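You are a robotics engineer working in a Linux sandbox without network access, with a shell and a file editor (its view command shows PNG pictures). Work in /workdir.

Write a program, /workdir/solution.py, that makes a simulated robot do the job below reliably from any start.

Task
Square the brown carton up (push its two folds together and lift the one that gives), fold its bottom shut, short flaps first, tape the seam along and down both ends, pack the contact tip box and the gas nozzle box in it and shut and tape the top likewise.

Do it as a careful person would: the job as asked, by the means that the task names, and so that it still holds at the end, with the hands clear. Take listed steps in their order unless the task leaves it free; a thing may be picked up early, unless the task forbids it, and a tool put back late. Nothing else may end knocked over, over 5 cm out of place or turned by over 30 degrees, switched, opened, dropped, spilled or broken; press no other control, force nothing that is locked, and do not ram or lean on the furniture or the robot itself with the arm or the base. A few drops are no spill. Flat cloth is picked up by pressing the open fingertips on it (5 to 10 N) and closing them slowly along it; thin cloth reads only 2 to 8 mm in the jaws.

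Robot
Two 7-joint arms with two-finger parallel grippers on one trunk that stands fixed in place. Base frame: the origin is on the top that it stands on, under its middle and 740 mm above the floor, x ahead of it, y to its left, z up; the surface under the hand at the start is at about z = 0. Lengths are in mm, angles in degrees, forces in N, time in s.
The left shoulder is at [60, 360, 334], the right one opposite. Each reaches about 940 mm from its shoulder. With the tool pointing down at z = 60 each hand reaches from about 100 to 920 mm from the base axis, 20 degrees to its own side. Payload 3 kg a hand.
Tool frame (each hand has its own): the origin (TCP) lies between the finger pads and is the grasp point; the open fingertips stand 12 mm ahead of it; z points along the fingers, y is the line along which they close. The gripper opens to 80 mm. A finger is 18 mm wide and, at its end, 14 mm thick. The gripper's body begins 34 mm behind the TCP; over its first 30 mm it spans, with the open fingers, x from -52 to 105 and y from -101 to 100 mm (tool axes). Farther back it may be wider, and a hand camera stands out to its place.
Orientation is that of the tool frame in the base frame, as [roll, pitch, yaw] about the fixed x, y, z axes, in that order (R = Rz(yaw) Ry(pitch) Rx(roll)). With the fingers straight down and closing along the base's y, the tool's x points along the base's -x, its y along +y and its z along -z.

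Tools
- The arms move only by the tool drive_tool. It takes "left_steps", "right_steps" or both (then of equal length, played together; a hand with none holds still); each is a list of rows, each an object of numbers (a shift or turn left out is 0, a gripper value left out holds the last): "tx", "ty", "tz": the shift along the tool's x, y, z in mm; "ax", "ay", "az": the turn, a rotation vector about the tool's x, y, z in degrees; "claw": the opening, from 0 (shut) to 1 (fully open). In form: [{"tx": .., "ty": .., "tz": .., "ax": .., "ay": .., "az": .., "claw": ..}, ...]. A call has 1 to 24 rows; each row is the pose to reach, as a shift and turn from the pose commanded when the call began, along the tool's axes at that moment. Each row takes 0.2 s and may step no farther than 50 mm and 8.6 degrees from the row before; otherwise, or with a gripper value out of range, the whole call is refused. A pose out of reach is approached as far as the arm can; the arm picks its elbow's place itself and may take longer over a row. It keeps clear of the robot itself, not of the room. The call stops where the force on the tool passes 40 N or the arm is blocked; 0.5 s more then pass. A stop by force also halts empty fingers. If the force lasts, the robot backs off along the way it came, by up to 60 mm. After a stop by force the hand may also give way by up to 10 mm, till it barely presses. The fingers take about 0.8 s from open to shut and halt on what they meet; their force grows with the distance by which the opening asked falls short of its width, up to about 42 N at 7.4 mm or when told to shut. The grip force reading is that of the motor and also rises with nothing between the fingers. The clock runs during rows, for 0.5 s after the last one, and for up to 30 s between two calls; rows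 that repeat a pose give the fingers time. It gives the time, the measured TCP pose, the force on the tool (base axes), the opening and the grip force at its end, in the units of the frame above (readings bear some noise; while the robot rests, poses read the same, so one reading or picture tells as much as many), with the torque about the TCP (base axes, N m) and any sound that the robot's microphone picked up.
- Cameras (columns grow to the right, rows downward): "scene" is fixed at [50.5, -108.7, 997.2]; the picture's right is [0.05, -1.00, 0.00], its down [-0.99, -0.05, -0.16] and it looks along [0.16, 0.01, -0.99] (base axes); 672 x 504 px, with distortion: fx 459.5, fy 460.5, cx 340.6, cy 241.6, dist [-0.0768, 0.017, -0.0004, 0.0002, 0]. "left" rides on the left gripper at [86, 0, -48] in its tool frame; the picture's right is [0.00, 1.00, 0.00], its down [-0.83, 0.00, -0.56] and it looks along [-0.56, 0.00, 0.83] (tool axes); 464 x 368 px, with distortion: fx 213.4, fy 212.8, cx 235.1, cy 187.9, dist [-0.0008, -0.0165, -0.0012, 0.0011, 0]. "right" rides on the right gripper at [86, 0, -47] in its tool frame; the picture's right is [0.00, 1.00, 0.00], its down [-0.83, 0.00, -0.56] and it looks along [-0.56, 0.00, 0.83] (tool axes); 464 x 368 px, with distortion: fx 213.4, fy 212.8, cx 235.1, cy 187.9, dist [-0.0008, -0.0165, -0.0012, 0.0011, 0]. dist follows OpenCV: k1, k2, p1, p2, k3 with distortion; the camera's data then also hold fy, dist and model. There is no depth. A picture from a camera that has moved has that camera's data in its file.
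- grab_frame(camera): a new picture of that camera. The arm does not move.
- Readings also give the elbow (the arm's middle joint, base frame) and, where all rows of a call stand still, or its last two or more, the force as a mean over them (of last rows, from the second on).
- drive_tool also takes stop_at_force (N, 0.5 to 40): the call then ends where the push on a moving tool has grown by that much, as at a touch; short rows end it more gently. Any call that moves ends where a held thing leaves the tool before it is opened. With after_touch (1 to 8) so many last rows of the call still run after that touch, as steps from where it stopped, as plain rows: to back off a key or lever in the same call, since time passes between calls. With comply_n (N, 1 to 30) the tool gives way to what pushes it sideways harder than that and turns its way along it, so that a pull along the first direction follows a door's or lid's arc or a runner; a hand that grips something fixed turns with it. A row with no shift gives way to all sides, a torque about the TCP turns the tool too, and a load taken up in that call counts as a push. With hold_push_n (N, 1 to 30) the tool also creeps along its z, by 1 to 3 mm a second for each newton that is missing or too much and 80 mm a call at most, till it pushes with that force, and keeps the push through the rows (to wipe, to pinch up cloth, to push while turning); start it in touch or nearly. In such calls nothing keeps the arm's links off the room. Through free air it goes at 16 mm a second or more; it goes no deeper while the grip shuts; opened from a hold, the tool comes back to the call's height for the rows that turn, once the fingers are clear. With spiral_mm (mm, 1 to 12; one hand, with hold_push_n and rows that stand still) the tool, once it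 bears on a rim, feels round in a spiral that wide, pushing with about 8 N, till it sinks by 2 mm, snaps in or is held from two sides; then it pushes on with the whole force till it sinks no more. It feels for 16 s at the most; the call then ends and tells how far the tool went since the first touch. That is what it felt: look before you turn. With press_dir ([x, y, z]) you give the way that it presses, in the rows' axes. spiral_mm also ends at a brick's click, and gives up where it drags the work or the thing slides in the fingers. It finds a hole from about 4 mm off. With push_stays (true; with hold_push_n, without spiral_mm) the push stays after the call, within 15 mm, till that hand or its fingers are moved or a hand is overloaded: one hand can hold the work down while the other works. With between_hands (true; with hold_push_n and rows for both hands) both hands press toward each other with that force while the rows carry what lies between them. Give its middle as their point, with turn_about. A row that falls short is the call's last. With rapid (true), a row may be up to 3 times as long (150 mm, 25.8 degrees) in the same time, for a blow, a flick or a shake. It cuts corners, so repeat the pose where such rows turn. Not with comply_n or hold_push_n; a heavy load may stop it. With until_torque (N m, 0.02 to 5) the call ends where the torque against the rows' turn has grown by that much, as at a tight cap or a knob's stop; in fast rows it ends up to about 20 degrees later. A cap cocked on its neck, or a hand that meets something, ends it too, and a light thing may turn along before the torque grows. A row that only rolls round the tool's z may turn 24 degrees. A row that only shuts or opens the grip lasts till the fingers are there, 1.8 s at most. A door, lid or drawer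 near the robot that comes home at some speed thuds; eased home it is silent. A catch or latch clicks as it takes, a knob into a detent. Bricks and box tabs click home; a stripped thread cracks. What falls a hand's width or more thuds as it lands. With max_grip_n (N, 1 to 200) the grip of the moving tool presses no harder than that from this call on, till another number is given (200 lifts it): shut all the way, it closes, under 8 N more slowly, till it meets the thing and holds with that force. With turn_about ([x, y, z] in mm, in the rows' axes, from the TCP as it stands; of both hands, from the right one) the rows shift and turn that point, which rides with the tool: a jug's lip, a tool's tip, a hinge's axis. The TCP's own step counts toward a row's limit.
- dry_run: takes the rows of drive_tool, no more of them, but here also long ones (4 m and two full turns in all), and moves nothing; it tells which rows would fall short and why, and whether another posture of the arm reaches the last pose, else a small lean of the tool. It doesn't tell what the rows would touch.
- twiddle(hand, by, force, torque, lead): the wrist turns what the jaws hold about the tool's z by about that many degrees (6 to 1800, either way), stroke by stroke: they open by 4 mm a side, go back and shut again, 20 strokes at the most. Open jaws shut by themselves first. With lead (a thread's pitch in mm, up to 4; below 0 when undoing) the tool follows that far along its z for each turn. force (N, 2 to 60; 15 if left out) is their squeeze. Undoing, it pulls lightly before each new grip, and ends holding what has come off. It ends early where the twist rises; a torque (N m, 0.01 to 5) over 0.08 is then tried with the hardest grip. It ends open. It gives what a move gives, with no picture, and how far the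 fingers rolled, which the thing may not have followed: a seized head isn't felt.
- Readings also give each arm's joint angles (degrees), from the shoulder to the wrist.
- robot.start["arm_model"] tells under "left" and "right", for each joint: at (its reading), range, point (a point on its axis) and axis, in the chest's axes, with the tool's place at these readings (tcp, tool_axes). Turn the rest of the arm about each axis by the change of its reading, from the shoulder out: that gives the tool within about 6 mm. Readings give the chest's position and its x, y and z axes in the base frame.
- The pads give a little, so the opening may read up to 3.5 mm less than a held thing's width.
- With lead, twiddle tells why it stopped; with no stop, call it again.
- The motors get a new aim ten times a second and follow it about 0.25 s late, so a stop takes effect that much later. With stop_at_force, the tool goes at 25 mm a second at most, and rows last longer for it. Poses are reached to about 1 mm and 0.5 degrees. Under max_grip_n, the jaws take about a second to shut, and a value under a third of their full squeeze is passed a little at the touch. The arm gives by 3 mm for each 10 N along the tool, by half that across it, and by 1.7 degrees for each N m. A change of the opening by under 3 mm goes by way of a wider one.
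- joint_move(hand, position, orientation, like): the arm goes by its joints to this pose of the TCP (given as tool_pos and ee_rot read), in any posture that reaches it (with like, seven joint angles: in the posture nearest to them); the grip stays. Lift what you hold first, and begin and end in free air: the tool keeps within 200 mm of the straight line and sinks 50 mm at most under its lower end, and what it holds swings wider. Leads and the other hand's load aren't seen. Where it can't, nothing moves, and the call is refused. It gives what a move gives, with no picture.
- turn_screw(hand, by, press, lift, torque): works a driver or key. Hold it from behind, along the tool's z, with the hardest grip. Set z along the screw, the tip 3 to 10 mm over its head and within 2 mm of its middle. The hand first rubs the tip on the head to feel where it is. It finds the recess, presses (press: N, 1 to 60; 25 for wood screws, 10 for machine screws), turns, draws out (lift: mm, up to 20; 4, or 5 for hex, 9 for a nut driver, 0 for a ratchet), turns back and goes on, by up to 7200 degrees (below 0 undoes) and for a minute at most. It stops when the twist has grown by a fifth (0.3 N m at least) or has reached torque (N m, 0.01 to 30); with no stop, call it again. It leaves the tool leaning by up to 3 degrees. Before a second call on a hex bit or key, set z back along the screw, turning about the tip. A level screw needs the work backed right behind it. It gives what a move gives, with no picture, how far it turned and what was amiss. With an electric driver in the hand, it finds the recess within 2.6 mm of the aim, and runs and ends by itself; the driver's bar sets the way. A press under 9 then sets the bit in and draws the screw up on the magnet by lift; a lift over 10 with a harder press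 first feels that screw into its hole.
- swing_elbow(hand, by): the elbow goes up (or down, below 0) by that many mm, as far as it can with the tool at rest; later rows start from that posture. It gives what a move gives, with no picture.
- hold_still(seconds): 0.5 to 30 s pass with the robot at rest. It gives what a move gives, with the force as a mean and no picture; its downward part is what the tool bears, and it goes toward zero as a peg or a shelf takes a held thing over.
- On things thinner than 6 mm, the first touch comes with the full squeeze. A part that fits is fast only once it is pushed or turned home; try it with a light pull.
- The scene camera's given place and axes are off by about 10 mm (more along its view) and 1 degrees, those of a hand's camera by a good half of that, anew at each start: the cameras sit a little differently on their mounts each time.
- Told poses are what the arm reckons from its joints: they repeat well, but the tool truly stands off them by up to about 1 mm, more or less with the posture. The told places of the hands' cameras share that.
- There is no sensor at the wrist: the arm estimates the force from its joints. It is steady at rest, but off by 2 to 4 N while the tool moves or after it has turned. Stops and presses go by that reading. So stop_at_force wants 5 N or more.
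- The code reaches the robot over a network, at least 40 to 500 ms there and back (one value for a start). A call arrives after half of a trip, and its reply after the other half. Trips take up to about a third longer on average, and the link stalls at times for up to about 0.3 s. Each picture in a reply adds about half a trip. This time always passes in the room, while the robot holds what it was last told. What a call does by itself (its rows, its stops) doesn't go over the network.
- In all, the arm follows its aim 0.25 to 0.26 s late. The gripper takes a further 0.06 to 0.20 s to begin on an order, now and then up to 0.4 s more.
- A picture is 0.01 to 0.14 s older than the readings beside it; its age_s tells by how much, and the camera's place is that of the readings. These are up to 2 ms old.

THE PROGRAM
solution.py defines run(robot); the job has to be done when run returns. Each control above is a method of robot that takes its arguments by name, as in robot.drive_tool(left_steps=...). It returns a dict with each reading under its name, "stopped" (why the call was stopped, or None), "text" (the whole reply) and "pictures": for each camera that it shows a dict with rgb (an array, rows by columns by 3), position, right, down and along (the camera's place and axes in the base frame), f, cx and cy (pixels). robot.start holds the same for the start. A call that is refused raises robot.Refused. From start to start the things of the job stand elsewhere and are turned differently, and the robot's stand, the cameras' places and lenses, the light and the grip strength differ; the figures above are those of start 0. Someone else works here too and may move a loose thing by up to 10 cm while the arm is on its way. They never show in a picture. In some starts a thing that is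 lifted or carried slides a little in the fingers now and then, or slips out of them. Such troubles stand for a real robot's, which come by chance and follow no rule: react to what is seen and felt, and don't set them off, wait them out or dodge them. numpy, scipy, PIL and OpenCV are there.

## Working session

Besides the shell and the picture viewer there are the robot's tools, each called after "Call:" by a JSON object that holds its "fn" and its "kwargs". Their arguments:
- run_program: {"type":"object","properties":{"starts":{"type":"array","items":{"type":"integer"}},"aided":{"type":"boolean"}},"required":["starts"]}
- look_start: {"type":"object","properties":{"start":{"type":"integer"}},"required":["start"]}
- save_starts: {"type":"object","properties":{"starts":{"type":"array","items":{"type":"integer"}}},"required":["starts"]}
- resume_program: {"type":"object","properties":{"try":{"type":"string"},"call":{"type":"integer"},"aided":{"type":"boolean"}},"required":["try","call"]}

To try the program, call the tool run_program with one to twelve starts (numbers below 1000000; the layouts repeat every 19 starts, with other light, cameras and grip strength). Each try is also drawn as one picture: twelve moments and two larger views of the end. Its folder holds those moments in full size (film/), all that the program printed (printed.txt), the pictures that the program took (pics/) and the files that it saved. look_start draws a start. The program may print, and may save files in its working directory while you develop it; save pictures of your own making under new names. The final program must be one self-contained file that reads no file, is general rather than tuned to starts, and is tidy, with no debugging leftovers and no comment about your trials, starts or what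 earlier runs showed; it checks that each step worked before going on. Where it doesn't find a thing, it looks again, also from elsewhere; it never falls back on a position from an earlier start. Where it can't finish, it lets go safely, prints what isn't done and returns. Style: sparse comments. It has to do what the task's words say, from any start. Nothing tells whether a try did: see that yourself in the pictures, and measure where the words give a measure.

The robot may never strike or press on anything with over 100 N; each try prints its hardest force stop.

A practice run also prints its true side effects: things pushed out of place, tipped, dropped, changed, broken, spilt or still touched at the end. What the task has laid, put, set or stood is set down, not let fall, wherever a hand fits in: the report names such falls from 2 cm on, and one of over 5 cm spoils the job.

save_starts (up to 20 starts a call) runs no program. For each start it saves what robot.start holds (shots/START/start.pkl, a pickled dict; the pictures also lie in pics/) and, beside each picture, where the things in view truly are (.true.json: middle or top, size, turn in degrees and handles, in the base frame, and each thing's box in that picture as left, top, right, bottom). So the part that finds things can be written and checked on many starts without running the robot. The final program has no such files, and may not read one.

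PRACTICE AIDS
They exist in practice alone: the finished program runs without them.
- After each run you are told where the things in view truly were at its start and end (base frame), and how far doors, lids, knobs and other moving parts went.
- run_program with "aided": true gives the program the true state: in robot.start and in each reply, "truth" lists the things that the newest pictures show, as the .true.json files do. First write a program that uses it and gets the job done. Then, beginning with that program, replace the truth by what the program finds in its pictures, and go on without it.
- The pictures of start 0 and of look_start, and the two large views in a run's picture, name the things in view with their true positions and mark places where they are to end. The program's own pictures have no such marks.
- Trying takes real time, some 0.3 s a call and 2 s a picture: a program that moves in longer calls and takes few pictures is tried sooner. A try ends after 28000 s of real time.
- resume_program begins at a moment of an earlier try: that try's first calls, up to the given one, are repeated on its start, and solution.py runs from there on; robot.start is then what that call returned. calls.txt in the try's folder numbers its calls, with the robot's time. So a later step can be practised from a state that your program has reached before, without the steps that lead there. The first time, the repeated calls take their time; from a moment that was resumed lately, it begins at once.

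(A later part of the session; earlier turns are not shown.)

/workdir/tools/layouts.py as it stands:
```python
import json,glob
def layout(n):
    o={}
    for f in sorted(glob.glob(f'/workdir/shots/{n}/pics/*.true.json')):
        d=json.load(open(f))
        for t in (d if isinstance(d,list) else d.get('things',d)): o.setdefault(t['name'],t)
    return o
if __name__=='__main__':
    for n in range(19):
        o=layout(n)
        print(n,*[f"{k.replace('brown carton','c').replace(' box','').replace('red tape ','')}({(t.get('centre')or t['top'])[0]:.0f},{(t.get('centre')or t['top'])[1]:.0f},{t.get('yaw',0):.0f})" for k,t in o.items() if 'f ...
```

```bash
cd /workdir; cat src/b_arms.py; cat tools/dev.py; cat solution.py
```

```text
# ---------------------------------------------------------------- moving

POSTS = (((0, 0, 0), (0, 0, 40), 55), ((-100, 0, 98), (45, 0, 98), 30), ((0, 0, 0), (-170, 0, 1000), 30),
         ((-15, 360, 20), (60, 360, 20), 100), ((-15, -360, 20), (60, -360, 20), 100))


class Arms:
    """Plans and makes the moves. `room` and `things` are the boxes to keep clear of."""

    def __init__(self, robot):
        self.robot, self.now = robot, robot.start
        self.aim = {a: self.pose(a) for a in ARMS}
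        self.load, self.shunned = {a: [] for a in ARMS}, {a: [] for a in ARMS}
        self.room, self.things, self.target, self.heard = {}, {}, None, ''
        self.bounds = np.array([[-280, -690], [740, 690.]])
        self.rng = np.random.default_rng(0)

    def pose(self, arm):
        T = tr(self.now[arm + '_tool_pos'])
        T[:3, :3] = Rotation.from_euler('xyz', self.now[arm + '_ee_rot'], degrees=True).as_matrix()
        return T

    def joints(self, arm):
        return np.array(self.now[arm + '_joint angles'], float)

    def force(self, arm):
        return np.array(self.now[arm + '_ft_force'], float)

    def width(self, arm):
        return self.now[arm + '_grip_width']

    def lag(self, arm):
        """How far the tool is held back from its aim (base axes)."""
        return self.pose(arm)[:3, 3] - self.aim[arm][:3, 3]

    def clearance(self, arm, Q, working=False, other=True):
        """Least distance to everything else; a working hand may touch the table and its target."""
        C, R = balls(arm, Q, self.load[arm])
        n = HAND if working else len(R)
        d = np.minimum(C[..., :2] - self.bounds[0], self.bounds[1] - C[..., :2]).min(-1)
        for a, b, radius in POSTS:
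            d = np.minimum(d, to_segment(C, a, b) - radius)
        for box in self.room.values():
            d = np.minimum(d, to_box(C, *box))
        d[..., :n] = np.minimum(d[..., :n], C[..., :n, 2])
        for name, boxes in self.things.items():
            m = WRIST - 2 if working and name == self.target else len(R)
            for box in boxes:
                d[..., :m] = np.minimum(d[..., :m], to_box(C[..., :m, :], *box) + 20 * (np.arange(m) >= n))
        d = np.minimum((d - R).min(-1), apart(C[..., 13:, :], R[13:], C[..., :3, :], R[:3]))
        d = np.minimum(d, apart(C[..., 9:, :], R[9:], *balls(arm, Q, table=STUMP)) - 18)
        q = self.joints(OTHER[arm])
        d = np.minimum(d, apart(C, R, *balls(OTHER[arm], q, table=STUMP)) - 22)
        return np.minimum(d, apart(C, R, *balls(OTHER[arm], q, self.load[OTHER[arm]])) - 8) if other else d

    def merit(self, arm, P, other):
        """Worst of joint leeway (degrees) and clearance (in 2 mm) along tracked paths."""
        jump = np.abs(np.diff(P, axis=1, prepend=P[:, :1])).max((1, 2))
        return np.minimum(np.minimum(leeway(P).min(1), (44 - jump) / 2.5), self.clearance(arm, P, True, other).min(1) / 2)

    def options(self, arm, path, other):
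        """Joint paths along a tool path, the best first."""
        Q = postures(arm, path[0])
        if len(Q):
            Q = Q[(leeway(Q) > 1) & (self.clearance(arm, Q, True, other) > -20)]
        q = self.joints(arm)
        d, t = gap(self.aim[arm], path[0])
        if d < 400 and t < 120:
            lead = track(arm, q, rows_of({arm: [self.aim[arm], path[0]]}, 30, 8)[arm])
            if leeway(lead).min() > 1:
                Q = np.vstack([Q, lead[:, -1]])
        if not len(Q):
            return np.zeros(0), np.zeros((0, len(path), 7))
        P = track(arm, Q, path)
        miss = np.abs(frames(arm, P)[..., 7, :3, 3] - np.array(path)[:, :3, 3]).max((1, 2))
        merit = np.where(miss < 3, self.merit(arm, P, other), -50)
        value = np.minimum(merit, 12 + merit / 10) - np.abs(P[:, 0] - q).max(1) / 90 * np.clip(merit / 12, 0, 1)
        for bad in self.shunned[arm]:
            value -= 8 * (np.abs(P[:, 0] - bad).max(1) < 25)
        order = np.argsort(-value)[:40]
        return value[order] + 1, P[order]

    def choose(self, ways):
        """The postures from which the arms can best follow these ways together, and their worth."""
        rows = rows_of({a: w[:1] + w for a, w in ways.items()}, 30, 9)
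        found = {a: self.options(a, rows[a], len(ways) == 1) for a in ways}
        if not all(len(v) for v, _ in found.values()):
            return -99, None
        if len(ways) == 1:
            (arm, (value, P)), = found.items()
            return value[0], {arm: P[0]}
        (lv, LP), (rv, RP) = found['left'], found['right']
        (LC, LR), (RC, RR) = balls('left', LP, self.load['left']), balls('right', RP, self.load['right'])
        best = (-99, 0, 0)
        for i in range(len(lv)):
            if lv[i] + 3 < best[0]:
                break
            room = np.minimum(apart(LC[i, :, :WRIST], LR[:WRIST], RC, RR),
                              apart(LC[i], LR, RC[:, :, :WRIST], RR[:WRIST])).min(1) / 2
            value = np.minimum(np.minimum(rv, lv[i]), room) + (np.minimum(rv, 14) + min(lv[i], 14)) / 10
            best = max(best, (value.max(), i, value.argmax()))
        return best[0] - 1, {'left': LP[best[1]], 'right': RP[best[2]]}

    def free(self, arm, A, B, ends):
        """What share of each straight joint move from A to B stays clear; less is asked near the two ends."""
        A, B = np.broadcast_arrays(np.array(A, ndmin=2), np.array(B, ndmin=2))
        n = int(np.abs(A - B).max() / 5) + 1
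        share, live = np.zeros(len(A)), np.arange(len(A))
        for first in range(1, n + 1, 4):
            s = np.arange(first, min(first + 4, n + 1)) / n
            L = A[live, None] + (B - A)[live, None] * s[:, None]
            need = np.full(L.shape[:2], 30.)
            for q, have in ends:
                need = np.minimum(need, have - 3 + np.abs(L - q).max(-1) / 3)
            count = np.cumprod(self.clearance(arm, L) >= need, 1).sum(1)
            share[live] = (first - 1 + count) / n
            live = live[count == len(s)]
            if not len(live):
                break
        return share

    def exits(self, arm, q, ends):
        """Clear ways out of a posture on which the tool rises and draws away from its shoulder."""
        T, found = frames(arm, q)[7], []
        out = (T[:3, 3] - shoulder(arm)) * [1, 1, 0]
        out /= np.linalg.norm(out)
        for way in ((0, 0, 1), out + (0, 0, 1), out + (0, 0, .3), (1, 0, .4), -T[:3, 2]):
            P = np.vstack([q, track(arm, q, [tr(np.array(way) * d) @ T for d in range(25, 201, 25)])[0, 1::2]])
            n = np.cumprod((self.free(arm, P[:-1], P[1:], ends) == 1) & (leeway(P[1:]) > 3)).sum()
            found += [list(P[:k + 1]) for k in range(1, n + 1)]
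        return found

    def route(self, arm, goal):
        """Joint waypoints to the goal, from two random trees that grow toward each other."""
        start = self.joints(arm)
        ends = [(q, self.clearance(arm, q)) for q in (start, goal)]
        if self.free(arm, start, goal, ends)[0] == 1:
            return [start, goal]
        weight = np.array([1, 1.5, 1, 1.5, .5, .5, .3])
        trees = [[[q]] + self.exits(arm, q, ends) for q in (start, goal)]
        for spread in (0, 20, 30, 30, 40, 40, 50, 50, 60, 60, 70, 70, 70):
            for tree in trees if spread else ():
                roots = [tree[i * (i % 4 > 0)] for i in self.rng.integers(len(tree), size=120)]
                A = np.array([r[-1] for r in roots])
                B = A + (REST - A) * self.rng.uniform(-1, 1, (len(A), 1)).clip(0) * [.6, 1, 1, 1, 1, 1, .2]
                B = np.clip(B + self.rng.uniform(-1, 1, A.shape) * spread / weight.clip(.6), LOW + 8, HIGH - 8)
                share = self.free(arm, A, B, ends)
                tree += [r + [a + (b - a) * s] for r, a, b, s in zip(roots, A, B, share) if s > .3]
            tips = [np.array([r[-1] for r in tree]) for tree in trees]
            cost = [np.array([np.linalg.norm(np.diff(r, axis=0) * weight, axis=1).sum() for r in t]) for t in trees]
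            total = (cost[0][:, None] + cost[1]) * 15 / max(spread, 15)
            total += np.linalg.norm((tips[0][:, None] - tips[1]) * weight, axis=-1)
            total *= self.rng.uniform(1, 1 + spread / 50, total.shape)
            I, J = np.unravel_index(np.argsort(total, axis=None)[:300], total.shape)
            ok = self.free(arm, tips[0][I], tips[1][J], ends) == 1
            if ok.any():
                way, short = trees[0][I[ok.argmax()]] + trees[1][J[ok.argmax()]][::-1], [start]
                while len(way) > 1:
                    seen = self.free(arm, way[0], way[1:], ends) == 1
                    way = way[1 + max(np.flatnonzero(seen), default=0):]
                    short.append(way[0])
                return short
        return None

    def swing(self, arm, A, B):
        """One straight joint move, in pieces if the robot will not take it whole; False if it ends elsewhere."""
        span = np.abs(B - A).max()
        P = frames(arm, A + (B - A) * np.linspace(0, 1, 12)[:, None])[:, 7]
        p = P[:, :3, 3]
        if to_segment(p, p[0], p[-1]).max() < 150 and min(p[0, 2], p[-1, 2]) - p[:, 2].min() < 35:
            angles = Rotation.from_matrix(P[-1, :3, :3]).as_euler('xyz', degrees=True)
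            try:
                self.now = self.robot.joint_move(hand=arm, position=p[-1].tolist(), orientation=angles.tolist(),
                                                 like=B.tolist())
                self.aim[arm] = P[-1] if gap(P[-1], self.pose(arm))[0] < 4 else self.pose(arm)
                span = 0
            except self.robot.Refused:
                if span < 30:
                    self.drive(**{arm: list(P[2::3])})
                    span = 0
        if span:
            return self.swing(arm, A, (A + B) / 2) and self.swing(arm, self.joints(arm), B)
        if self.now['stopped']:
            raise Trouble(f'the {arm} arm ran into something')
        return np.abs(self.joints(arm) - B).max() < 15

    def reach(self, arm, goal):
        """Takes the arm to a posture through free air."""
        for _ in range(4):
            if np.abs(self.joints(arm) - goal).max() < 1:
                return True
            way = self.route(arm, goal)
            if way is None:
                return False
            if all(self.swing(arm, self.joints(arm), B) for B in way[1:]):
                return True
        return False

    def enter(self, goals):
        """Takes the arms to these postures, the one with more room first; a posture that fails is shunned."""
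        for arm in sorted(goals, key=lambda a: -self.clearance(a, goals[a])):
            other = OTHER[arm]
            blocked = self.clearance(arm, goals[arm]) < min(20, self.clearance(arm, goals[arm], other=False))
            if blocked and np.abs(self.joints(other) - goals.get(other, REST)).max() > 15 or not self.reach(arm, goals[arm]):
                if not (self.reach(other, REST) and self.reach(arm, goals[arm]) and self.reach(other, goals.get(other, REST))):
                    self.shunned[arm].append(goals[arm])
                    return False
        return True

    def select(self, write, variants, enough=11):
        """The variant of a script that the arms follow best, its worth and their joint paths.

        A script is a list of stages, each the arguments of a drive or a check to call; the first gives the start."""
        found = [(None, -99, None)]
        for variant in variants:
            script = write(*variant)
            ways = {a: [script[0][a]] for a in ARMS if a in script[0]}
            for stage in script[1:]:
                if not callable(stage):
                    parts = {a: listed(stage.get(a, w[-1])) for a, w in ways.items()}
                    for a, part in parts.items():
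                        ways[a] += part + part[-1:] * (max(map(len, parts.values())) - len(part))
            found.append((variant, *self.choose(ways)))
            if found[-1][1] > enough:
                break
        return max(found, key=lambda f: f[1])

    def perform(self, write, variants, enough=11):
        """Plays the best variant, written anew after each check; None if a check or a drive fails."""
        for _ in range(4):
            variant, worth, plan = self.select(write, variants, enough)
            if worth < -2:
                raise Trouble('the arms cannot follow the planned move')
            script = write(*variant)
            if 'claw' in script[0]:
                self.drive(claw=script[0]['claw'], **{a: self.aim[a] for a in plan})
            if self.enter({a: P[0] for a, P in plan.items()}):
                break
        else:
            raise Trouble('no free way for the arms')
        self.shunned = {a: [] for a in ARMS}
        for i in range(1, len(script)):
            if not (script[i]() if callable(script[i]) else self.drive(**script[i])):
                if not callable(script[i]) and not self.now['stopped']:
                    self.shunned = {a: [plan[a][0]] if a in plan else [] for a in ARMS}
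                return None
            if callable(script[i]):
                script = write(*variant)
        return variant

    def drive(self, step=40, turn=8, claw=None, dwell=0, **more):
        """Drives left= and/or right= through their waypoints; False if stopped on the way."""
        ways = {a: more.pop(a) for a in ARMS if a in more}
        rows = rows_of({a: [self.aim[a]] + listed(w) for a, w in ways.items()}, step, turn)
        rows = {a: r + r[-1:] * dwell for a, r in rows.items()}
        for i in range(0, max(map(len, rows.values())), 24):
            steps = {}
            for a, r in rows.items():
                moves = [inv(self.aim[a]) @ T for T in r[i:i + 24]]
                grip = {} if claw is None else {'claw': (claw[a] if isinstance(claw, dict) else claw) / 80}
                steps[a + '_steps'] = [dict(zip(('tx', 'ty', 'tz', 'ax', 'ay', 'az'),
                                                np.r_[D[:3, 3], turn_of(D)].tolist()), **grip) for D in moves]
            self.now = self.robot.drive_tool(**steps, **more)
            self.heard += str(self.now.get('heard') or '')
            for a, r in rows.items():
                self.aim[a] = r[i:i + 24][-1]
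            if self.now['stopped'] or any(gap(self.pose(a), self.aim[a])[0] > 20 for a in rows):
                self.aim.update({a: self.pose(a) for a in rows})
                return 'stop_at_force' in more
        return True

    def grip(self, arm, width, **more):
        self.drive(claw=width, **{arm: self.aim[arm]}, **more)
        return self.width(arm)
"""dev harness: loads src/*.py into one namespace, adds logging and truth"""
import sys,glob,os,time,threading,pickle
for _f in sorted(glob.glob('/workdir/src/[a-z]_*.py')): exec(compile(open(_f).read(),_f,'exec'))
np.set_printoptions(precision=1,suppress=True,linewidth=200)
def guard(sec):
    def bite(): print('WATCHDOG',flush=True);os._exit(3)
    t=threading.Timer(sec,bite);t.daemon=True;t.start()
def log(s,arms,tag=''):
< truncated lines 283-285 >
...aim[a])[1]:.1f}d F{np.round(s.force(a)).astype(int)} w{s.width(a):.0f} q{np.round(s.joints(a)).astype(int)}",(r['stopped'] or '')[:95],*[f'{k}:{v}' for k,v in r.items() if not k.startswith(('left','right','chest','time','text','stop','truth','pictures'))])
def patch():
    d0=Arms.drive;s0=Arms.swing;c0=Arms.select
    def drive(s,*a,**k):
        ok=d0(s,*a,**k);log(s,[x for x in ARMS if x in k],'' if ok else 'FAIL ');return ok
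    def swing(s,arm,A,B):
        n=s.now;ok=s0(s,arm,A,B)
        if not ok:log(s,[arm],f'swing want{B.round()} ')
        return ok
    def select(s,write,v,*a):
        t=time.time();r=c0(s,write,v,*a);P=r[2]
        if write.__name__ not in('view_script','<lambda>'):print(' >',write.__name__,[x for x in r[0] or() if not isinstance(x,(np.ndarray,list))],'%.0f'%r[1],*([] if P is None else [f"{a[0]}{p[0].round().astype(int)} m{leeway(p).min():.0f} c{s.clearance(a,p,True,len(P)==1).min():.0f}" for a,p in P.items()]),'%.1fs'%(time.time()-t))
        return r
    Arms.drive,Arms.swing,Arms.select=drive,swing,select
class Truth:
    def __init__(s,robot):s.robot=robot;s.t={}
    def __call__(s,*cams,show=True):
        new={}
        for c in cams or('scene',):
            r=s.robot.grab_frame(camera=c)
            new.update({t['name'].replace('brown carton','c').replace(' flap','').replace('bottom','bot'):t for t in r.get('truth',[])})
        s.t=new
        if show:
            o=[f"{n[2:]}={t['now']:.0f}" for n,t in sorted(new.items()) if 'now' in t and(abs(t['now'])>.6) and n not in('c back wall','c right wall')]
            K=s.K()
            if K is not None:o.append(f"K{K[:3,3].round()} x{K[:3,0].round(2).tolist()} y{K[:3,1].round(2).tolist()}")
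            o+=[str(t) for n,t in new.items() if 'tape' in n and 'gun' not in n]
            print('   T:','; '.join(o))
        return new
    def K(s):
        """square carton's frame (centre of the walls) from the parts in view"""
        M={'c':(0,0,-72),'c back wall':(0,0,72),'c left wall':(-102,0,0),'c right wall':(102,0,0)};A=[];B=[]
        for n,p in M.items():
            if n in s.t:A.append(p);B.append(s.t[n]['centre'])
        for w,p in(('front',(0,45.5,-72)),('back',(0,45.5,72)),('left',(-102,41.5,0)),('right',(102,41.5,0))):
            for e,k in(('top',1),('bot',-1)):
                if f'c {w} {e}' in s.t:A.append(np.array(p)*[1,k,1]);B.append(s.t[f'c {w} {e}']['pivot'])
        if len(A)<3:return None
        A=np.array(A,float);B=np.array(B,float);R=Rotation.align_vectors(B-B.mean(0),A-A.mean(0))[0].as_matrix()
        T=np.eye(4);T[:3,:3]=R;T[:3,3]=B.mean(0)-R@A.mean(0);return T
class Fake:
    """kinematic stand-in for the robot"""
    class Refused(Exception):pass
    def __init__(s,n=7):
        s.start=pickle.load(open(f'/workdir/shots/{n}/start.pkl','rb'));s.q={a:np.array(s.start[a+'_joint angles'],float) for a in ARMS};s.t=0;s.w={a:80 for a in ARMS}
        s.T={a:frames(a,s.q[a])[7] for a in ARMS};s.start={**s.start,**s.out()}
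    def out(s):
        r={'time':s.t,'stopped':None}
        for a in ARMS:
            T=frames(a,s.q[a])[7];r.update({a+'_tool_pos':T[:3,3],a+'_ee_rot':Rotation.from_matrix(T[:3,:3]).as_euler('xyz',degrees=True),a+'_joint angles':s.q[a],a+'_ft_force':[0,0,0],a+'_grip_width':s.w[a]})
        return r
    def joint_move(s,hand,position,orientation,like):
        s.t+=1.2+np.abs(s.q[hand]-like).max()/45;s.q[hand]=np.array(like);s.T[hand]=frames(hand,s.q[hand])[7];return s.out()
    def drive_tool(s,**k):
        for a in ARMS:
            rows=k.get(a+'_steps')
            if rows:
                path=[s.T[a]@tr(d['tx'],d['ty'],d['tz'])@rot([d['ax'],d['ay'],d['az']]) for d in rows];P=track(a,s.q[a],path)[0]
                if leeway(P).min()<1:print('!!! LIMIT',a,P[leeway(P).argmin()].round())
                s.q[a]=P[-1];s.T[a]=path[-1];n=len(rows)
                if 'claw' in rows[-1]:s.w[a]=rows[-1]['claw']*80
        s.t+=.7+.2*n;return s.out()
    def grab_frame(s,camera):return {}
    def hold_still(s,seconds):return s.out()
def hand_parts(w):
    P={'body':(tr(0,0,-46),[22,101,12]),'body2':(tr(0,0,-82),[30,101,26]),'block':(tr(-40,0,-61),[12,17,19]),'cam':(tr(92,0,-60)@ry(-34),[12,12,12]),
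       'stalk':(tr(57,0,-80)@ry(-25),[32,5,5]),'bump':(tr(-55,0,-126),[30,25,16])}
    for k in range(4):P[f'wrist{k}']=(tr(0,0,-135)@rz(22.5*k),[44,9,25]);P[f'link{k}']=(tr(0,0,-225)@rz(22.5*k),[51,10,65])
    for s in(1,-1):P[f'pad{s}']=(tr(0,s*(w/2+7),2),[9,7,10]);P[f'fin{s}']=(tr(0,s*(w/2+15),-21),[10,11,13])
    return P
def _pts(T,h):
    g=np.stack(np.meshgrid(*[np.linspace(-x,x,int(x/3)+2) for x in h]),-1).reshape(-1,3);return carry(T,g[(np.abs(g)>=np.array(h)-1e-6).any(1)])
def nearest(A,B,n=2):
    o=[]
    for a,(Ta,ha) in A.items():
        p=None
        for b,(Tb,hb) in B.items():
            if np.linalg.norm(Ta[:3,3]-Tb[:3,3])>np.linalg.norm(ha)+np.linalg.norm(hb)+40:continue
            if p is None:p=_pts(Ta,ha)
            o.append((round(float(to_box(p,Tb,np.array(hb)).min())),a,b))
    return sorted(o)[:n]
def hand_at(T,w,skip=()):return {k:(T@A,h) for k,(A,h) in hand_parts(w).items() if not k.startswith(skip)}
def carton_parts(F,short=(0,0),long=(0,0),foot=0):
    """F at long pivots; flaps: +x,-x / +y,-y"""
    P={}
    for k,s in enumerate((1,-1)):
        P[f'swall{s}']=(F@tr(102*s,0,-47.5),[2,72,43.5]);P[f'lwall{s}']=(F@tr(0,72*s,-45.5),[102,2,45.5])
        P[f'sflap{s}']=(F@tr(102*s,0,-4)@ry(-s*short[k])@tr(0,0,35.5),[2,67,35.5]);P[f'lflap{s}']=(F@tr(0,72*s,0)@rx(s*long[k])@tr(0,0,35.5),[100,2,35.5])
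    return P

class Spy:
    def __init__(s,r):s.r=r;s.start=r.start;s.Refused=r.Refused
    def __getattr__(s,n):
        f=getattr(s.r,n)
        def g(**k):
            try:return f(**k)
            except s.Refused as e:print('REFUSED',n,k.get('hand'),np.round(k.get('like',0)),e);raise
        return g
def true_hold(j,t,arm,hold):
    d=t(arm,show=False).get('red tape gun')
    if d is None:print('no gun');return hold
    G=j.pose(arm)@inv(hold);c,h=carry(inv(G),[d['centre'],d['handles'][0]]);v=c-h
    D=tr(c[0],0,c[2])@ry(-np.degrees(np.arctan2(v[2],v[0])));print('  gun slip',c,'%.0f deg'%np.degrees(np.arctan2(v[2],v[0])),h)
    return inv(D)@hold

sys.path.insert(0,'/workdir/tools')
from layouts import layout
GUNS={1:(110,537,165),9:(246,475,180),10:(246,475,180),14:(246,475,180)}
EDGE={1:355,4:355,7:440}
def flat_from(t):
    d=t['brown carton inside'];return place(*d['top'][:2],d['yaw'])@tr(70,39)
def prior(j,n):
    """room and first places from the saved truth"""
    o=layout(n%19)
    for b in BOXES:j.note(b,place(*o[b]['centre'][:2],o[b]['yaw']))
    j.note(CARTON,flat_from(o))
    j.note(GUN,place(*o[GUN]['centre'][:2],o[GUN]['yaw']) if GUN in o else place(*GUNS[n%19]))
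    j.clutter=np.zeros((0,3));j.edge=EDGE.get(n%19,430)
    if n%19 in(0,2,6,8,16):
        L=place(*o['leaflet']['centre'][:2],o['leaflet']['yaw']+90)
        j.room['leaflet']=(L@tr(0,0,128)@ry(36.2),np.array([5,210,160]));j.edge=750
        j.clutter=carry(L,[(x,y,0) for x in(-94,0) for y in range(-210,211,30)]);j.bounds=np.array([[-350,-735],[750,800.]])
    else:
        j.bounds=np.array([[-280,-800],[800,700.]]);j.room['back']=(tr(-305,0,130),np.array([200,900,130]))
    j.work=place(min(300,j.edge-82),110,90)
class Blind(Job):
    """believes its own notes: for the kinematic stand-in"""
    def survey(s):prior(s,s.n)
    def spot(s,name,*c):s.note(name,s.at[name]);return True
    def search(s,name,*a):pass
    def look(s,*c):return []
    def find(s,name,*c):s.note(name,s.at[name]);return True
    def flap_angles(s):return np.full(4,50)
    def tape_runs(s,st):return np.array([40,40])*(1 if st==s.stance else -1)
    def in_carton(s,*a):return True
    def spot_hold(s,arm,name,hold):return hold
    def holding(s,arm):return True
    def settle(s,arm,d):return lambda:True
    def feel(s,*a):return lambda:True
class Aided(Job):
    """perceives through the truth, and keeps the pictures"""
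    count=0
    def survey(s):prior(s,s.n)
    def shoot(s,what,cams,**more):
        pics,t={},{}
        for c in cams:
            r=s.robot.grab_frame(camera=c);pics[c]=r['pictures'][c];t.update({x['name']:x for x in r.get('truth',[])})
        s.count+=1
        pickle.dump(dict(what=what,pics=pics,truth=t,now={k:v for k,v in s.now.items() if k not in('pictures','truth')},at=dict(s.at),stance=s.stance,flaps=s.flaps.copy(),bottom=s.bottom,hold=dict(s.hold),held=dict(s.held),**more),open(f'look{s.count:03d}.pkl','wb'))
        return t
    def spot(s,name,*cams):
        t=s.shoot(name,cams);p=true_pose(t,name,s)
        if p is None:print('   unseen',name);s.note(name,s.at[name]);return True
        s.note(name,p);print('   see',name,s.stance if name==CARTON else'',p[:2,3],'%.1f'%heading(p),s.flaps if name==CARTON else'',*[f"{k[13:]}={v['now']:.0f}" for k,v in t.items() if 'right wall' in k or 'left wall' in k])
        return True
    def search(s,name):s.spot(name,'scene',*ARMS)
    def spot_hold(s,arm,name,hold):
        d=s.shoot('hold',[arm]+(['scene'] if name==GUN else []),arm=arm).get(name)
        if d is None:print('   unseen',name);return hold
        G=s.pose(arm)@inv(hold)
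        if name!=GUN:print('   slip',carry(inv(G),d['centre'])-[0,0,SIZE[name][2]/2]);return hold
        c,h=carry(inv(G),[d['centre'],d['handles'][0]]);v=c-h;a=np.degrees(np.arctan2(v[2],v[0]));print('   gun slip',c-[0,0,29],'%.0f deg'%a)
        return inv(tr(c[0],0,c[2])@ry(-a)@tr(0,0,-29))@hold if abs(c[0])+abs(c[2]-29)+abs(a)>3 else hold
def true_pose(t,name,s):
    if name!=CARTON:return place(*t[name]['centre'][:2],t[name]['yaw']) if name in t else None
    if s.stance=='flat':return flat_from(t) if 'brown carton inside' in t else None
    T=Truth(None);T.t={k.replace('brown carton','c').replace(' flap','').replace('bottom','bot'):v for k,v in t.items()};K=T.K()
    if K is None:return None
    F=place(K[0,3],K[1,3],90+wrap(heading(K)-90,180))
    for k,v in t.items():
        if 'flap' in k and s.stance in RIM:
            p=carry(inv(F),v['pivot'])
            if p[2]>RIM[s.stance]-15:s.flaps[(0 if p[0]>0 else 1) if abs(p[0])>50 else(2 if p[1]>0 else 3)]=v['now']
    return F
def trial(robot,n,first=0,last=99,setup=None,limit=3000):
    if n is None:n=int(os.getcwd().split('start')[-1])
    if not isinstance(robot,Fake):sys.stdout=open('log.txt','w',buffering=1)
    guard(limit);patch();j=(Blind if isinstance(robot,Fake) else Aided)(Spy(robot));j.n=n
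    if first:prior(j,n);j.plan_work()
    if setup:setup(j)
    for name,step in j.steps()[first:last]:
        print('=====',name,'%.0f'%j.now['time'],time.strftime('%X'),flush=True)
        try:step()
        except Exception as e:
            import traceback;traceback.print_exc(file=sys.stdout);print('FAILED',name,repr(e),file=sys.__stdout__);break
    return j

def why(j,arm,P):
    """which ball and row has the least clearance"""
    c=j.clearance(arm,P,True,False);i=c.argmin();C,R=balls(arm,P[i],j.load[arm]);o=[]
    for n,b in list(j.room.items())+[(n,b) for n,bs in j.things.items() for b in bs]:
        d=to_box(C,*b)-R
        if n in j.things:d=d[:WRIST-2 if n==j.target else HAND]
        o.append((round(d.min()),n,int(d.argmin())))
    o.append((round(apart(C[9:],R[9:],*balls(arm,P[i],table=STUMP))-18),'stump',0))
    for k,(a,b,r) in enumerate(POSTS):d=to_segment(C,a,b)-r-R;o.append((round(d.min()),f'post{k}',int(d.argmin())))
    o.append((round((C[:HAND,2]-R[:HAND]).min()),'table',0))
    return f'{arm} row {i}/{len(P)} c{c.min():.0f} leeway {leeway(P).min():.0f} {sorted(o)[:2]}'

class Watched(Job):
    """own eyes; logs how they differ from the truth, keeps the pictures"""
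    count=0;truth={}
    def look(s,*cams):
        r0=s.robot;pics,t={},{}
        class R:
            def grab_frame(_,camera):
                r=r0.grab_frame(camera=camera);pics[camera]=r['pictures'][camera];t.update({x['name']:x for x in r.get('truth',[])});return r
        s.robot=R()
        try:v=Job.look(s,*cams)
        finally:s.robot=r0
        s.count+=1;s.truth=t if s.at else {**s.truth,**t}
        pickle.dump(dict(what=sys._getframe(1).f_code.co_name,pics=pics,truth=t,now={k:v for k,v in s.now.items() if k not in('pictures','truth')},at=dict(s.at),stance=s.stance,flaps=s.flaps.copy(),bottom=s.bottom,hold=dict(s.hold),held=dict(s.held),mounts=s.mounts.copy(),knowledge=s.knowledge),open(f'look{s.count:03d}.pkl','wb'))
        return v
    def find(s,name,views,*a):
        ok=Job.find(s,name,views,*a);f=s.flaps.copy();p=true_pose(s.truth,name,s);s.tf=s.flaps.round();s.flaps[:]=f;T=s.at.get(name)
        print(f'   see#{s.count}',name[:7],s.stance if name==CARTON else'',''.join(v.camera[0] for v in views),'%.2f %.2f'%s.debug,f'{T[:2,3]} {heading(T):.1f}' if ok else'LOST','' if p is None or T is None else f'err {T[:2,3]-p[:2,3]} {wrap(heading(T)-heading(p),180):.1f}',
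              *([s.tf,'skew %.0f'%s.skew]+[f"{v['now']:.0f}" for k,v in s.truth.items() if 'right wall' in k] if name==CARTON else[]))
        return ok
    def survey(s):Job.survey(s);print('   edge',s.edge,s.bounds.ravel(),{k:v[0][:2,3].round() for k,v in s.room.items()},s.mounts.ravel())
    def flap_angles(s):a=Job.flap_angles(s);print('   flaps',a);return a
    def tape_runs(s,st):a=Job.tape_runs(s,st);print('   TAPE',st,a);return a
    def in_carton(s,*a):r=Job.in_carton(s,*a);print('   in carton',s.debug);return r
    def feel(s,*a):
        c=Job.feel(s,*a)
        def check():r=c();print('   trim',s.trim);return r
        return check
    def spot_hold(s,arm,name,hold):
        H=Job.spot_hold(s,arm,name,hold)
        if name==GUN:
            d=s.truth.get(name);o=''
            if d:
                c,h=carry(hold@inv(s.pose(arm)),[d['centre'],d['handles'][0]]);v=c-h;o=f'true {c-[0,0,29]} {-np.degrees(np.arctan2(v[2],v[0])):.0f}'
            D=None if H is None else hold@inv(H)
            print(f'   hold#{s.count} {s.debug:.2f}','LOST' if H is None else f'{carry(D,(0,0,29))-(0,0,29)} {turn_of(D)[1]:.0f}',o)
        return H
    def steps(s):
        def wrap_(name,step):
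            def go():print('=====',name,'%.0f'%s.now['time'],time.strftime('%X'),flush=True);step()
            return name,go
        return [wrap_(*x) for x in Job.steps(s)[:s.last]]
    def attempt(s,*a):
        t=Job.attempt(s,*a)
        if t:
            import traceback;print('TROUBLE',t,[f'{f.name}' for f in traceback.extract_tb(t.__traceback__)][1:]);print('TROUBLE',t,file=sys.__stdout__)
        return t
def watched(robot,last=99,limit=3600):
    sys.stdout=open('log.txt','w',buffering=1);guard(limit);patch();j=Watched(Spy(robot));j.last=last
    try:j.do_all()
    except Exception as e:
        import traceback;traceback.print_exc(file=sys.stdout);print('CRASH',repr(e),file=sys.__stdout__)
    print('cpu %.0f MB %d'%(time.process_time(),__import__('resource').getrusage(0).ru_maxrss//1000))
def run(robot):
    g={'__name__':'x'};exec(open('/workdir/tools/dev.py').read(),g)
    g['watched'](robot,99,2300)
```

```bash
cd /workdir; cat src/d_eyes.py
```

```text
# ---------------------------------------------------------------- finding things

CARTON, GUN = 'brown carton', 'red tape gun'
BOXES = ('contact tip box', 'gas nozzle box')
SIZE = {BOXES[0]: (70, 45, 28), BOXES[1]: (90, 35, 35), GUN: (307, 125, 58), CARTON: (340, 233, 13)}
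GUN_PARTS = [(38, 10, 106, 106, 56), (-88, -18, 130, 24, 44), (115, -35, 80, 56, 54)]
ROLLER = (141, -50, 29)
RIM = {'bottom up': 162, 'upright': 94}
SHAPES = {BOXES[0]: [Prism('blue box', rectangle(70, 45), 0, 28, 4)], BOXES[1]: [Prism('yellow box', rectangle(90, 35), 0, 35, 4)],
          GUN: [Prism('roll', disc(54.5, 38, 10), 5, 54.4, 3), Prism('red', disc(36.4, 38, 10), 53.5, 56.4, 3),
                Prism('red', rectangle(127.5, 22, -90.7, -17.2), 14, 43, 5)]}
PAD = [(9, 44, 7.6), (9, 47, -7), (0, 37.7, 5)]
LOOKOUTS = [[(380, 230, 430, -10, 20), (400, 250, 430, -10, 10)], [(460, 470, 400, 190, 5), (430, 450, 420, 180, 5)],
            [(400, 200, 400, 215, 0), (430, 220, 420, 200, 0)]]


def outline(name):
    return np.array([(x, y, 0) for x in (-1, -.5, 0, .5, 1) for y in (-1, 0, 1)]) * SIZE[name] / 2


def shear(axis, by):
    T = np.eye(4)
    T[0, axis] = np.radians(by)
    return tr(-74 * T[0, 2]) @ T


class Eyes(Arms):
    def __init__(self, robot):
        super().__init__(robot)
        self.at, self.stance, self.flaps, self.bottom, self.skew = {}, 'flat', np.zeros(4), 0, 0
        self.work, self.views, self.edge = place(300, 110, 90), [], 750
        self.mounts = np.zeros((len(CAMERAS), 6))
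        self.knowledge = np.diag(1 / np.square([6, 6, 10, .7, .7, .7] + [3.5, 3.5, 7, .45, .45, .45] * 2))

    def note(self, name, pose):
        size = SIZE[name]
        if name == CARTON and self.stance != 'flat':
            size = (208, 233, 148) if self.stance == 'lying' else (208, 148, RIM[self.stance] + 71 * cos(self.flaps.min()))
        self.at[name] = pose
        parts = GUN_PARTS if name == GUN else [(0, 0, *size)]
        self.things[name] = [(pose @ tr(x, y, size[2] / 2), np.array(size) / 2) for x, y, *size in parts]

    def obstacles(self, but):
        """Points on the bench that belong to something else."""
        ring = np.c_[disc(1, n=18), np.zeros(18)]
        points = [ring * 52] + [shoulder(a) * [1, 1, 0] + ring * 85 for a in ARMS] + [self.clutter]
        return np.vstack(points + [carry(self.at[n], outline(n)) for n in self.things if n != but])

    def on_bench(self, p, margin):
        return p[0] < self.edge - margin

    def body(self):
        """Spheres that cover the robot as it stands."""
        found = [np.c_[np.linspace(a, b, n), np.full(n, r)] for (a, b, r), n in zip(POSTS, (2, 4, 30, 2, 2))]
        for arm in ARMS:
            half = self.width(arm) / 2
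            fingers = [(7, 0, s * (half + y), z, r) for s in (1, -1) for y, z, r in ((7, 3, 13), (11, -11, 14), (17, -26, 16))]
            found.append(np.column_stack(balls(arm, self.joints(arm), table=np.vstack([BALLS[:-2], STUMP, fingers]))))
        found = np.vstack(found)
        return found[:, :3], found[:, 3]

    def look(self, *cameras):
        self.views = []
        for camera in cameras:
            picture = self.robot.grab_frame(camera=camera)['pictures'][camera]
            self.views.append(View(camera, picture, self.mounts[CAMERAS.index(camera)], *self.body()))
        return self.views

    def sight_pads(self, arm, views):
        """Corrects a hand camera's mount by where its pictures show the tips and sides of the open finger pads."""
        views, k = [v for v in views if v.camera == arm], CAMERAS.index(arm)
        light = np.log(np.max([(v.rgb[..., 1] + 8) / np.median(v.rgb[..., 1] + 8) for v in views], 0))
        soft, view, seen = cv2.GaussianBlur(light, (0, 0), 7), views[-1], []
        marks = carry(self.pose(arm), [np.array(PAD) * (1, s, 1) for s in (1, -1)])
        for (u, v), s in zip(view.project(marks)[0].mean(1).astype(int), (1, -1)):
            v, u = np.add(np.unravel_index(soft[v - 30:v + 50, u - 45:u + 45].argmin(), (80, 90)), (v - 30, u - 45))
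            blobs = cv2.connectedComponents(cv2.morphologyEx(np.uint8(light < soft[v, u] + .38), cv2.MORPH_OPEN, np.ones((4, 4), np.uint8)))[1]
            rows, columns = np.nonzero(blobs == blobs[v, u])
            if not 900 < len(rows) < 3400:
                return
            seen += [np.percentile(rows, 2), *np.percentile(columns, (50 + 49 * s, 50 - 49 * s))]
        def miss(change):
            mount = self.mounts[k] + change[6 * k:6 * k + 6]
            return view.pixels(carry(inv(view.told @ tr(mount[:3]) @ rot(mount[3:])), marks))[:, (0, 1, 2), (1, 0, 0)].ravel() - seen
        root = np.linalg.cholesky(self.knowledge).T
        found = least_squares(lambda c: np.r_[2 * np.arcsinh(miss(c) / 2.5), root @ c], np.zeros(len(root)), max_nfev=30)
        self.debug = miss(found.x)
        self.mounts += found.x.reshape(-1, 6)
        self.knowledge = found.jac.T @ found.jac

    def shape(self, name):
        """A thing's parts; of a carton with bent flaps only the walls count, and the room above them is left open."""
        if name != CARTON:
            return SHAPES[name]
        if self.stance == 'flat':
            return [Prism('flat', rectangle(336, 233), 1, 12)]
        if self.stance == 'lying':
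            return [Prism('card', rectangle(208, 233), 0, 148)]
        plan, rim = rectangle(208, 148), RIM[self.stance]
        if self.flaps.max() == 0:
            return [Prism('card', plan, 0, rim + 70)]
        return [Prism('card', plan, 0, rim - 4), Prism('card', plan, rim - 4, rim + 80, 1e3)]

    def rough(self, name, chart, near):
        """Where a thing stands on the chart, to a few millimetres."""
        parts = [p for p in self.shape(name) if len(p.points)]
        terms = [(chart.evidence(p.kind, p.low, p.high), p.plan, .5) for p in parts]
        bonus = 0 if near is None else -np.linalg.norm(chart.cells - near[:2, 3], axis=2) / 2000
        if name in BOXES:
            for kind, blur, enough in ((parts[0].kind[:-4], 5, .1), ('ground', 14, .35)):
                share = cv2.GaussianBlur(chart.evidence(kind, 15, 15, -1), (0, 0), blur) / 2 + .5
                bonus = bonus + ramp(share, 0, enough) - 1
        yaws = range(0, 360, 6) if name == GUN else range(0, 180, 6 if name in BOXES else 3)
        if name == CARTON and self.stance != 'flat':
            yaws = heading(near) + np.arange(-45, 46, 3)
        return chart.match(terms, yaws, bonus)

    def refine(self, name, views, pose, learn):
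        """Fits a thing to the pictures: its pose, its skew, and how well it fits."""
        boxy = name == CARTON and self.stance != 'flat'
        frame = lambda x: pose @ place(*x[:3]) @ shear(1 + (self.stance == 'lying'), x[3])
        x, share, count, change, knowledge = fit(views, self.shape(name), frame, (40, 40, 20, 6 if boxy else .01), self.knowledge)
        if learn and share > .6 and count > 60:
            self.mounts += change.reshape(-1, 6)
            self.knowledge = knowledge
        return pose @ place(*x[:3]), x[3], share * min(1, count / 20)

    def slot_side(self, views, pose):
        """The flat carton's frame, turned so that the slots in its upper layer lie toward -x."""
        dark = np.zeros(2)
        points = np.array([[(s * 30 + x, y, 12) for x in np.arange(-16, 17, 2.)] for s in (-1, 1) for y in (-104, -88, -72, -56, 56, 72, 88, 104)])
        for view in views:
            u, _, seen = view.project(carry(pose, points))
            level = np.log(sample(view.rgb, u).sum(2) + 10)
            whole = seen.all(1) & (sample(view.kinds['flat'], u).mean(1) > .6)
            dark += ((np.median(level, 1) - level[:, 4:-4].min(1)) * whole).reshape(2, -1).sum(1)
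        return pose @ rz(180 * (dark[1] > dark[0]))

    def find(self, name, views, chart=None):
        """Notes where these pictures show a thing; False if they do not."""
        near = self.at.get(name)
        if chart is None:
            reach = 130 + max(SIZE[name]) / 2
            chart = Chart(views, near[:2, 3] - reach, near[:2, 3] + reach)
        pose, score = self.rough(name, chart, near)
        found = [self.refine(name, views, T, False) for T in (pose, near) if T is not None]
        pose, _, share = max(found, key=lambda f: f[2] + .1 * (near is not None and all(np.less(gap(near, f[0]), (10, 5)))))
        self.debug = score, share
        if share < .5:
            return False
        if name == CARTON:
            pose, self.skew, _ = self.refine(name, views, pose, True)
        if near is not None and name != GUN and gap(near, pose)[1] > 90:
            pose = pose @ rz(180)
        if name == CARTON and self.stance == 'flat' and near is None:
            pose = self.slot_side(views, pose)
        self.note(name, pose)
        return True

    def spot(self, name, *cameras):
        return self.find(name, self.look(*cameras))

    def flap_angles(self):
        """For each flap, the least angle at which no picture shows the background through it."""
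        angles = np.zeros(4)
        spots = np.stack(np.meshgrid(np.linspace(-1, 1, 13), (45, 55, 65), np.arange(0, 66, 5)), -1).reshape(-1, 14, 3)
        across, inward, up = spots[..., 0], spots[..., 1] * sin(spots[..., 2]), spots[..., 1] * cos(spots[..., 2])
        for k, (turn, out, half, foot) in enumerate(((0, 100, 62, -4), (180, 100, 62, -4), (90, 70, 94, 0), (-90, 70, 94, 0))):
            T = self.at[CARTON] @ shear(1, self.skew) @ rz(turn) @ tr(0, 0, RIM[self.stance] + foot)
            through = 0
            for view in self.views:
                u, _, seen = view.project(carry(T, np.dstack([out - inward, across * half, up])))
                card = cv2.morphologyEx(view.kinds['card'], cv2.MORPH_CLOSE, np.ones((9, 9), np.uint8))
                through = np.maximum(through, (seen & (sample(cv2.dilate(card, np.ones((4, 4), np.uint8)), u) < .3)).sum(0))
            angles[k] = 5 * np.r_[through < 3, True].argmax()
        return angles

    def tape_runs(self, stance):
        """How far the tape runs unbroken from the middle of the seam toward and down each end."""
        s, y = np.meshgrid(np.arange(-170, 171, 2.), (-52, -9, 9, 52))
        wall = np.abs(s) > 104
        points, normals = np.dstack([s.clip(-104, 104), y, 3 + wall * (104 - np.abs(s))]), np.dstack([np.sign(s) * wall, 0 * s, ~wall])
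        F, taped = self.at[CARTON] @ tr(0, 0, RIM[stance]), np.abs(np.abs(s[1:3]) - 104) < 7
        for view in self.views:
            u, far, seen = view.project(carry(F, points))
            seen &= ((carry(inv(F), view.pose()[:3, 3]) - points) * normals).sum(2) > .15 * far
            warmth = sample(view.kinds['warmth'], u)
            if seen[::3].any():
                taped |= seen[1:3] & (warmth[1:3] > np.median(warmth[::3][seen[::3]]) + 9)
        taped = taped.all(0)
        return np.array([2 * np.cumprod(taped[85::way]).sum() - 104 for way in (1, -1)])

    def in_carton(self, name, views):
        """Whether these pictures show a box's colour on the carton's floor."""
        floor = np.stack(np.meshgrid(np.arange(-90, 91, 3.), np.arange(-60, 61, 3.), 25), -1).reshape(41, -1, 3)
        count = 0
        for view in views:
            u, _, seen = view.project(carry(self.at[CARTON], floor))
            count = max(count, (seen & (sample(view.kinds[SHAPES[name][0].kind[:-4]], u) > .6)).sum())
        self.debug = count
        return count > 12

    def spot_hold(self, arm, name, hold):
        """The hold as it is now, from how the hand's camera sees the gun's roll or handle; None if it does not."""
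        if name != GUN:
            return hold
        views, found, part = self.look(arm), [], SHAPES[GUN][0 if hold[0, 0] > 0 else 2]
        for x, z, droop, loose in [(0, 0, 0, .01)] + [(x, z, d, 5) for x in (0, 14, -12) for z in (0, -12) for d in (0, 15, -10)]:
            slip = lambda v: about(hold, tr(x + v[0], v[3], z + v[1]) @ ry(droop + v[2]))
            values, share = fit(views, [part], lambda v: self.pose(arm) @ inv(hold) @ slip(v), (20, loose, 20, 1), None,
                                (40, 25, 15, 9, 6, 4, 4))[:2]
            found.append((share - loose / 50, inv(slip(values * (1, 1, 1, 0))) @ hold))
            if found[-1][0] > .65:
                break
        share, now = max(found, key=lambda f: f[0])
        moved = np.abs(carry(hold @ inv(now), ROLLER) - ROLLER)
        self.debug = share
        return None if share < .45 else hold if moved[0] < 3 and moved[2] < 7 else now

    def lookout(self, k):
        for arm in ARMS:
            side = SIDE[arm]
            self.perform(lambda x, y, z, yaw, tilt: [{arm: down([x, y * side, z], yaw * side, tilt), 'claw': 80}], LOOKOUTS[k], 6)
        return self.look(*CAMERAS)

    def chart_bench(self, chart):
        """Notes the bench's edges, the walls behind them, the leaflet's stand and what else lies about."""
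        free = chart.evidence('bench', 0, 0)
        xs, ys = chart.cells[:, 0, 0], chart.cells[0, :, 1]
        deep = xs[(free[:, np.abs(ys) < 600] > .5).mean(1) > .2]
        self.edge = deep.max()
        wide = ys[(free[(xs > 0) & (xs < self.edge)] > 0).mean(0) > .25]
        self.bounds = np.array([[-350 if deep.min() > -150 else -280, wide.min()], [self.edge if self.edge > 600 else 800, wide.max()]])
        beyond = self.edge + 420 if self.edge < 600 else -550
        for y in self.bounds[:, 1]:
            if abs(y) < 830:
                self.room[f'wall fittings {y}'] = (tr(beyond, y, 300), np.array([300, 150, 400]))
        if deep.min() < -150:
            self.room['back of the bench'] = (tr(-305, 0, 130), np.array([200, 900, 130]))
        if self.edge > 600:
            terms = [(chart.evidence('paper', 0, 0), rectangle(130, 420, -29), .8),
                     (chart.evidence('paper', 200, 200) / 3, rectangle(40, 420, 52), 0),
                     (chart.evidence('card', 100, 100, -1) + 1, rectangle(130, 380, -20), 0)]
            vacant = to_box(np.dstack([chart.cells, 0 * free]), self.at[CARTON], np.array(SIZE[CARTON]) / 2) > 100
            stand, score = chart.match(terms, range(-32, 33, 3), vacant * (xs[:, None] > 150) - 1.)
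            if score > .25:
                self.room['leaflet'] = (stand @ tr(0, 0, 128) @ ry(36), np.array([8, 215, 160]))
        clear = sum(seen * sample(v.kinds['bench'], u) for v in chart.views for u, _, seen in [v.project(chart.layer(0))]) > .7
        taken = cv2.morphologyEx(np.uint8(~clear), cv2.MORPH_OPEN, np.ones((4, 4), np.uint8)) > 0
        points = np.c_[chart.cells[::3, ::3][taken[::3, ::3]], np.zeros(taken[::3, ::3].sum())]
        keep = (points[:, 0] > 0) & (points[:, 0] < self.edge - 20) & (np.abs(points[:, 1]) < 650)
        keep &= np.min([np.linalg.norm(points[:, :2] - (x, y), axis=1) - r for x, y, r in ((0, 0, 80), (40, 360, 120), (40, -360, 120))], 0) > 0
        for name in self.things:
            keep &= to_box(points, self.at[name], np.array(SIZE[name]) / 2) > 25
        self.clutter = points[keep]

    def survey(self):
        """Looks the bench over from high up and notes all that is on it."""
        self.room['unseen'] = (tr(500, 0, 130), np.array([330, 900, 130]))
        views = [v for k in range(len(LOOKOUTS)) for v in self.lookout(k) if v.camera != 'scene' or k == 1]
        for arm in ARMS:
            self.sight_pads(arm, views)
        chart = Chart(views, (-460, -860), (800, 860))
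        for name in (CARTON, GUN, *BOXES):
            if not self.find(name, views, chart):
                self.search(name)
        self.chart_bench(chart)
        del self.room['unseen']

    def search(self, name, needed=True):
        """Looks for a thing all over the bench, from here and from the lookouts."""
        for k in (None, 2, 0, 1):
            views = self.look(*CAMERAS) if k is None else self.lookout(k)
            if self.find(name, views, Chart(views, (-200, -760), (self.edge + 40, 760))):
                return True
        if needed:
            raise Trouble(f'cannot see the {name}')

    def view_script(self, arm, turn, far):
        T = self.at[CARTON]
        high = {'flat': 230, 'lying': 300, 'bottom up': 340, 'upright': 290}[self.stance]
        return [{arm: tr(T[:3, 3]) @ rz(SIDE[arm] * turn) @ down([far, 0, high], 180, -10), 'claw': 80}]

    def suppose(self, stance, pose):
        if stance != self.stance:
            self.stance, self.flaps = stance, np.full(4, 90. * (stance == 'bottom up' and self.stance == 'upright'))
        self.note(CARTON, pose)

    def watch(self, *guesses):
        """Looks at the carton from both sides; of several guesses at its stance and pose, keeps the first that fits."""
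        guesses = guesses or [(self.stance, self.at[CARTON])]
        self.suppose(*guesses[0])
        for arm in sorted(ARMS, key=lambda a: np.linalg.norm(self.aim[a][:2, 3] - self.at[CARTON][:2, 3])):
            self.perform(self.view_script, [(arm, turn, far) for turn, far in ((60, 220), (45, 220), (75, 200), (45, 280))], 6)
        views = self.look(*CAMERAS)
        for guess in guesses:
            self.suppose(*guess)
            if self.find(CARTON, views):
                return
        self.suppose(*guesses[0])
        self.search(CARTON)
```

```bash
cd /workdir; cat src/a_motion.py | sed -n 1,125p; cat tools/lg.sh tools/ov.sh; ls runs | tail -12
```

```text
import numpy as np
import cv2
from scipy.optimize import least_squares
from scipy.spatial.transform import Rotation

inv = np.linalg.inv
ARMS = ('left', 'right')
SIDE = {'left': 1, 'right': -1}
OTHER = {'left': 'right', 'right': 'left'}


class Trouble(Exception):
    pass


# ---------------------------------------------------------------- poses

def tr(x=0, y=0, z=0):
    T = np.eye(4)
    T[:3, 3] = x if np.ndim(x) else (x, y, z)
    return T


def rot(vec):
    T = np.eye(4)
    T[:3, :3] = Rotation.from_rotvec(vec, degrees=True).as_matrix()
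    return T


def rx(a):
    return rot([a, 0, 0])


def ry(a):
    return rot([0, a, 0])


def rz(a):
    return rot([0, 0, a])


def sin(a):
    return np.sin(np.radians(a))


def cos(a):
    return np.cos(np.radians(a))


def wrap(a, period=360):
    return (a + period / 2) % period - period / 2


def heading(T):
    return np.degrees(np.arctan2(T[1, 0], T[0, 0]))


def place(x, y, yaw):
    return tr(x, y, 0) @ rz(yaw)


def carry(T, points):
    return np.asarray(points, float) @ T[:3, :3].T + T[:3, 3]


def down(p, yaw, tilt=0, at=(0, 0, 0)):
    """Fingers down, camera facing yaw, hand leaning that way by tilt, tool point `at` on p."""
    return tr(p) @ rz(yaw) @ ry(180 + tilt) @ tr(-np.array(at, float))


def about(T, turn):
    return tr(T[:3, 3]) @ turn @ tr(-T[:3, 3])


def raised(T, dz):
    return tr(0, 0, dz) @ T


def turn_of(T):
    return Rotation.from_matrix(T[:3, :3]).as_rotvec(degrees=True)


def gap(A, B):
    return np.linalg.norm(A[:3, 3] - B[:3, 3]), np.linalg.norm(turn_of(inv(A) @ B))


def mix(A, B, s):
    T = A @ rot(turn_of(inv(A) @ B) * s)
    T[:3, 3] = A[:3, 3] + (B[:3, 3] - A[:3, 3]) * s
    return T


def listed(w):
    return w if isinstance(w, list) else [w]


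def rows_of(ways, step, turn):
    """Cuts the arms' waypoint lists into synchronous rows; the first waypoint is left out."""
    n = max(map(len, ways.values()))
    ways = {a: w + w[-1:] * (n - len(w)) for a, w in ways.items()}
    rows = {a: [] for a in ways}
    for i in range(n - 1):
        gaps = [gap(w[i], w[i + 1]) for w in ways.values()]
        m = 1 + int(max(max(d / step, t / turn) for d, t in gaps) - 1e-6)
        for a, w in ways.items():
            rows[a] += [mix(w[i], w[i + 1], k / m) for k in range(1, m + 1)]
    return rows


# ---------------------------------------------------------------- kinematics

LOW = np.array([-164, -99, -164, 6, -164, -33, -209.])
HIGH = np.array([164, 99, 164, 174, 164, 179, 119.])
REST = np.array([-5, -15, 0, 125, 0, 70, -5.])
LINKS = ((0, 334, 0), (0, 0, -1), (0, 316, 1), (82.5, 0, 1), (-82.5, 384, -1), (0, 0, 1), (88, 0, 1))
FLANGE = tr(0, 0, 207) @ rz(180)


def shoulder(arm):
    return np.array([60, 360 * SIDE[arm], 334.])


def senses(arm):
    m = -SIDE[arm]
    return np.array([m, 1, m, -1, m, -1, m])
# lg.sh RUN START FROM TO : log lines between two patterns
f=$(ls -d /workdir/runs/$1_start$2)/log.txt; sed -n "/$3/,/${4:-ZZZZ}/p" $f | sed 's/  */ /g;s/\[ /[/g;s/brown carton/c/g;s/stopped in row/STOP/;s/; the commanded.*//' | if [ -z "$Q" ]; then sed 's/ q\[[^]]*\]//'; else cat; fi | cut -c1-${W:-150}
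for d in /workdir/runs/$1_start*; do echo "## ${d##*start}"; grep -E "=====|TAPE|TROUBLE|FAIL|in carton|cpu|Stopped|The carton|Error|LOST|slide_script" $d/log.txt | grep -v "104 -104" | sed -E 's/===== (.*) [0-9]+:[0-9]+:[0-9]+/\1/;s/ +/ /g;s/\[ /[/g;s/find the things 0|choose the work place [0-9]+|bring the tape gun over [0-9]+//;s/the //g' | cut -c1-${2:-80} | tr '\n' ';'; echo; done
045_start51
046_start39
046_start40
046_start45
046_start46
046_start51
047_start38
047_start44
047_start45
047_start46
047_start55
047_start58
```

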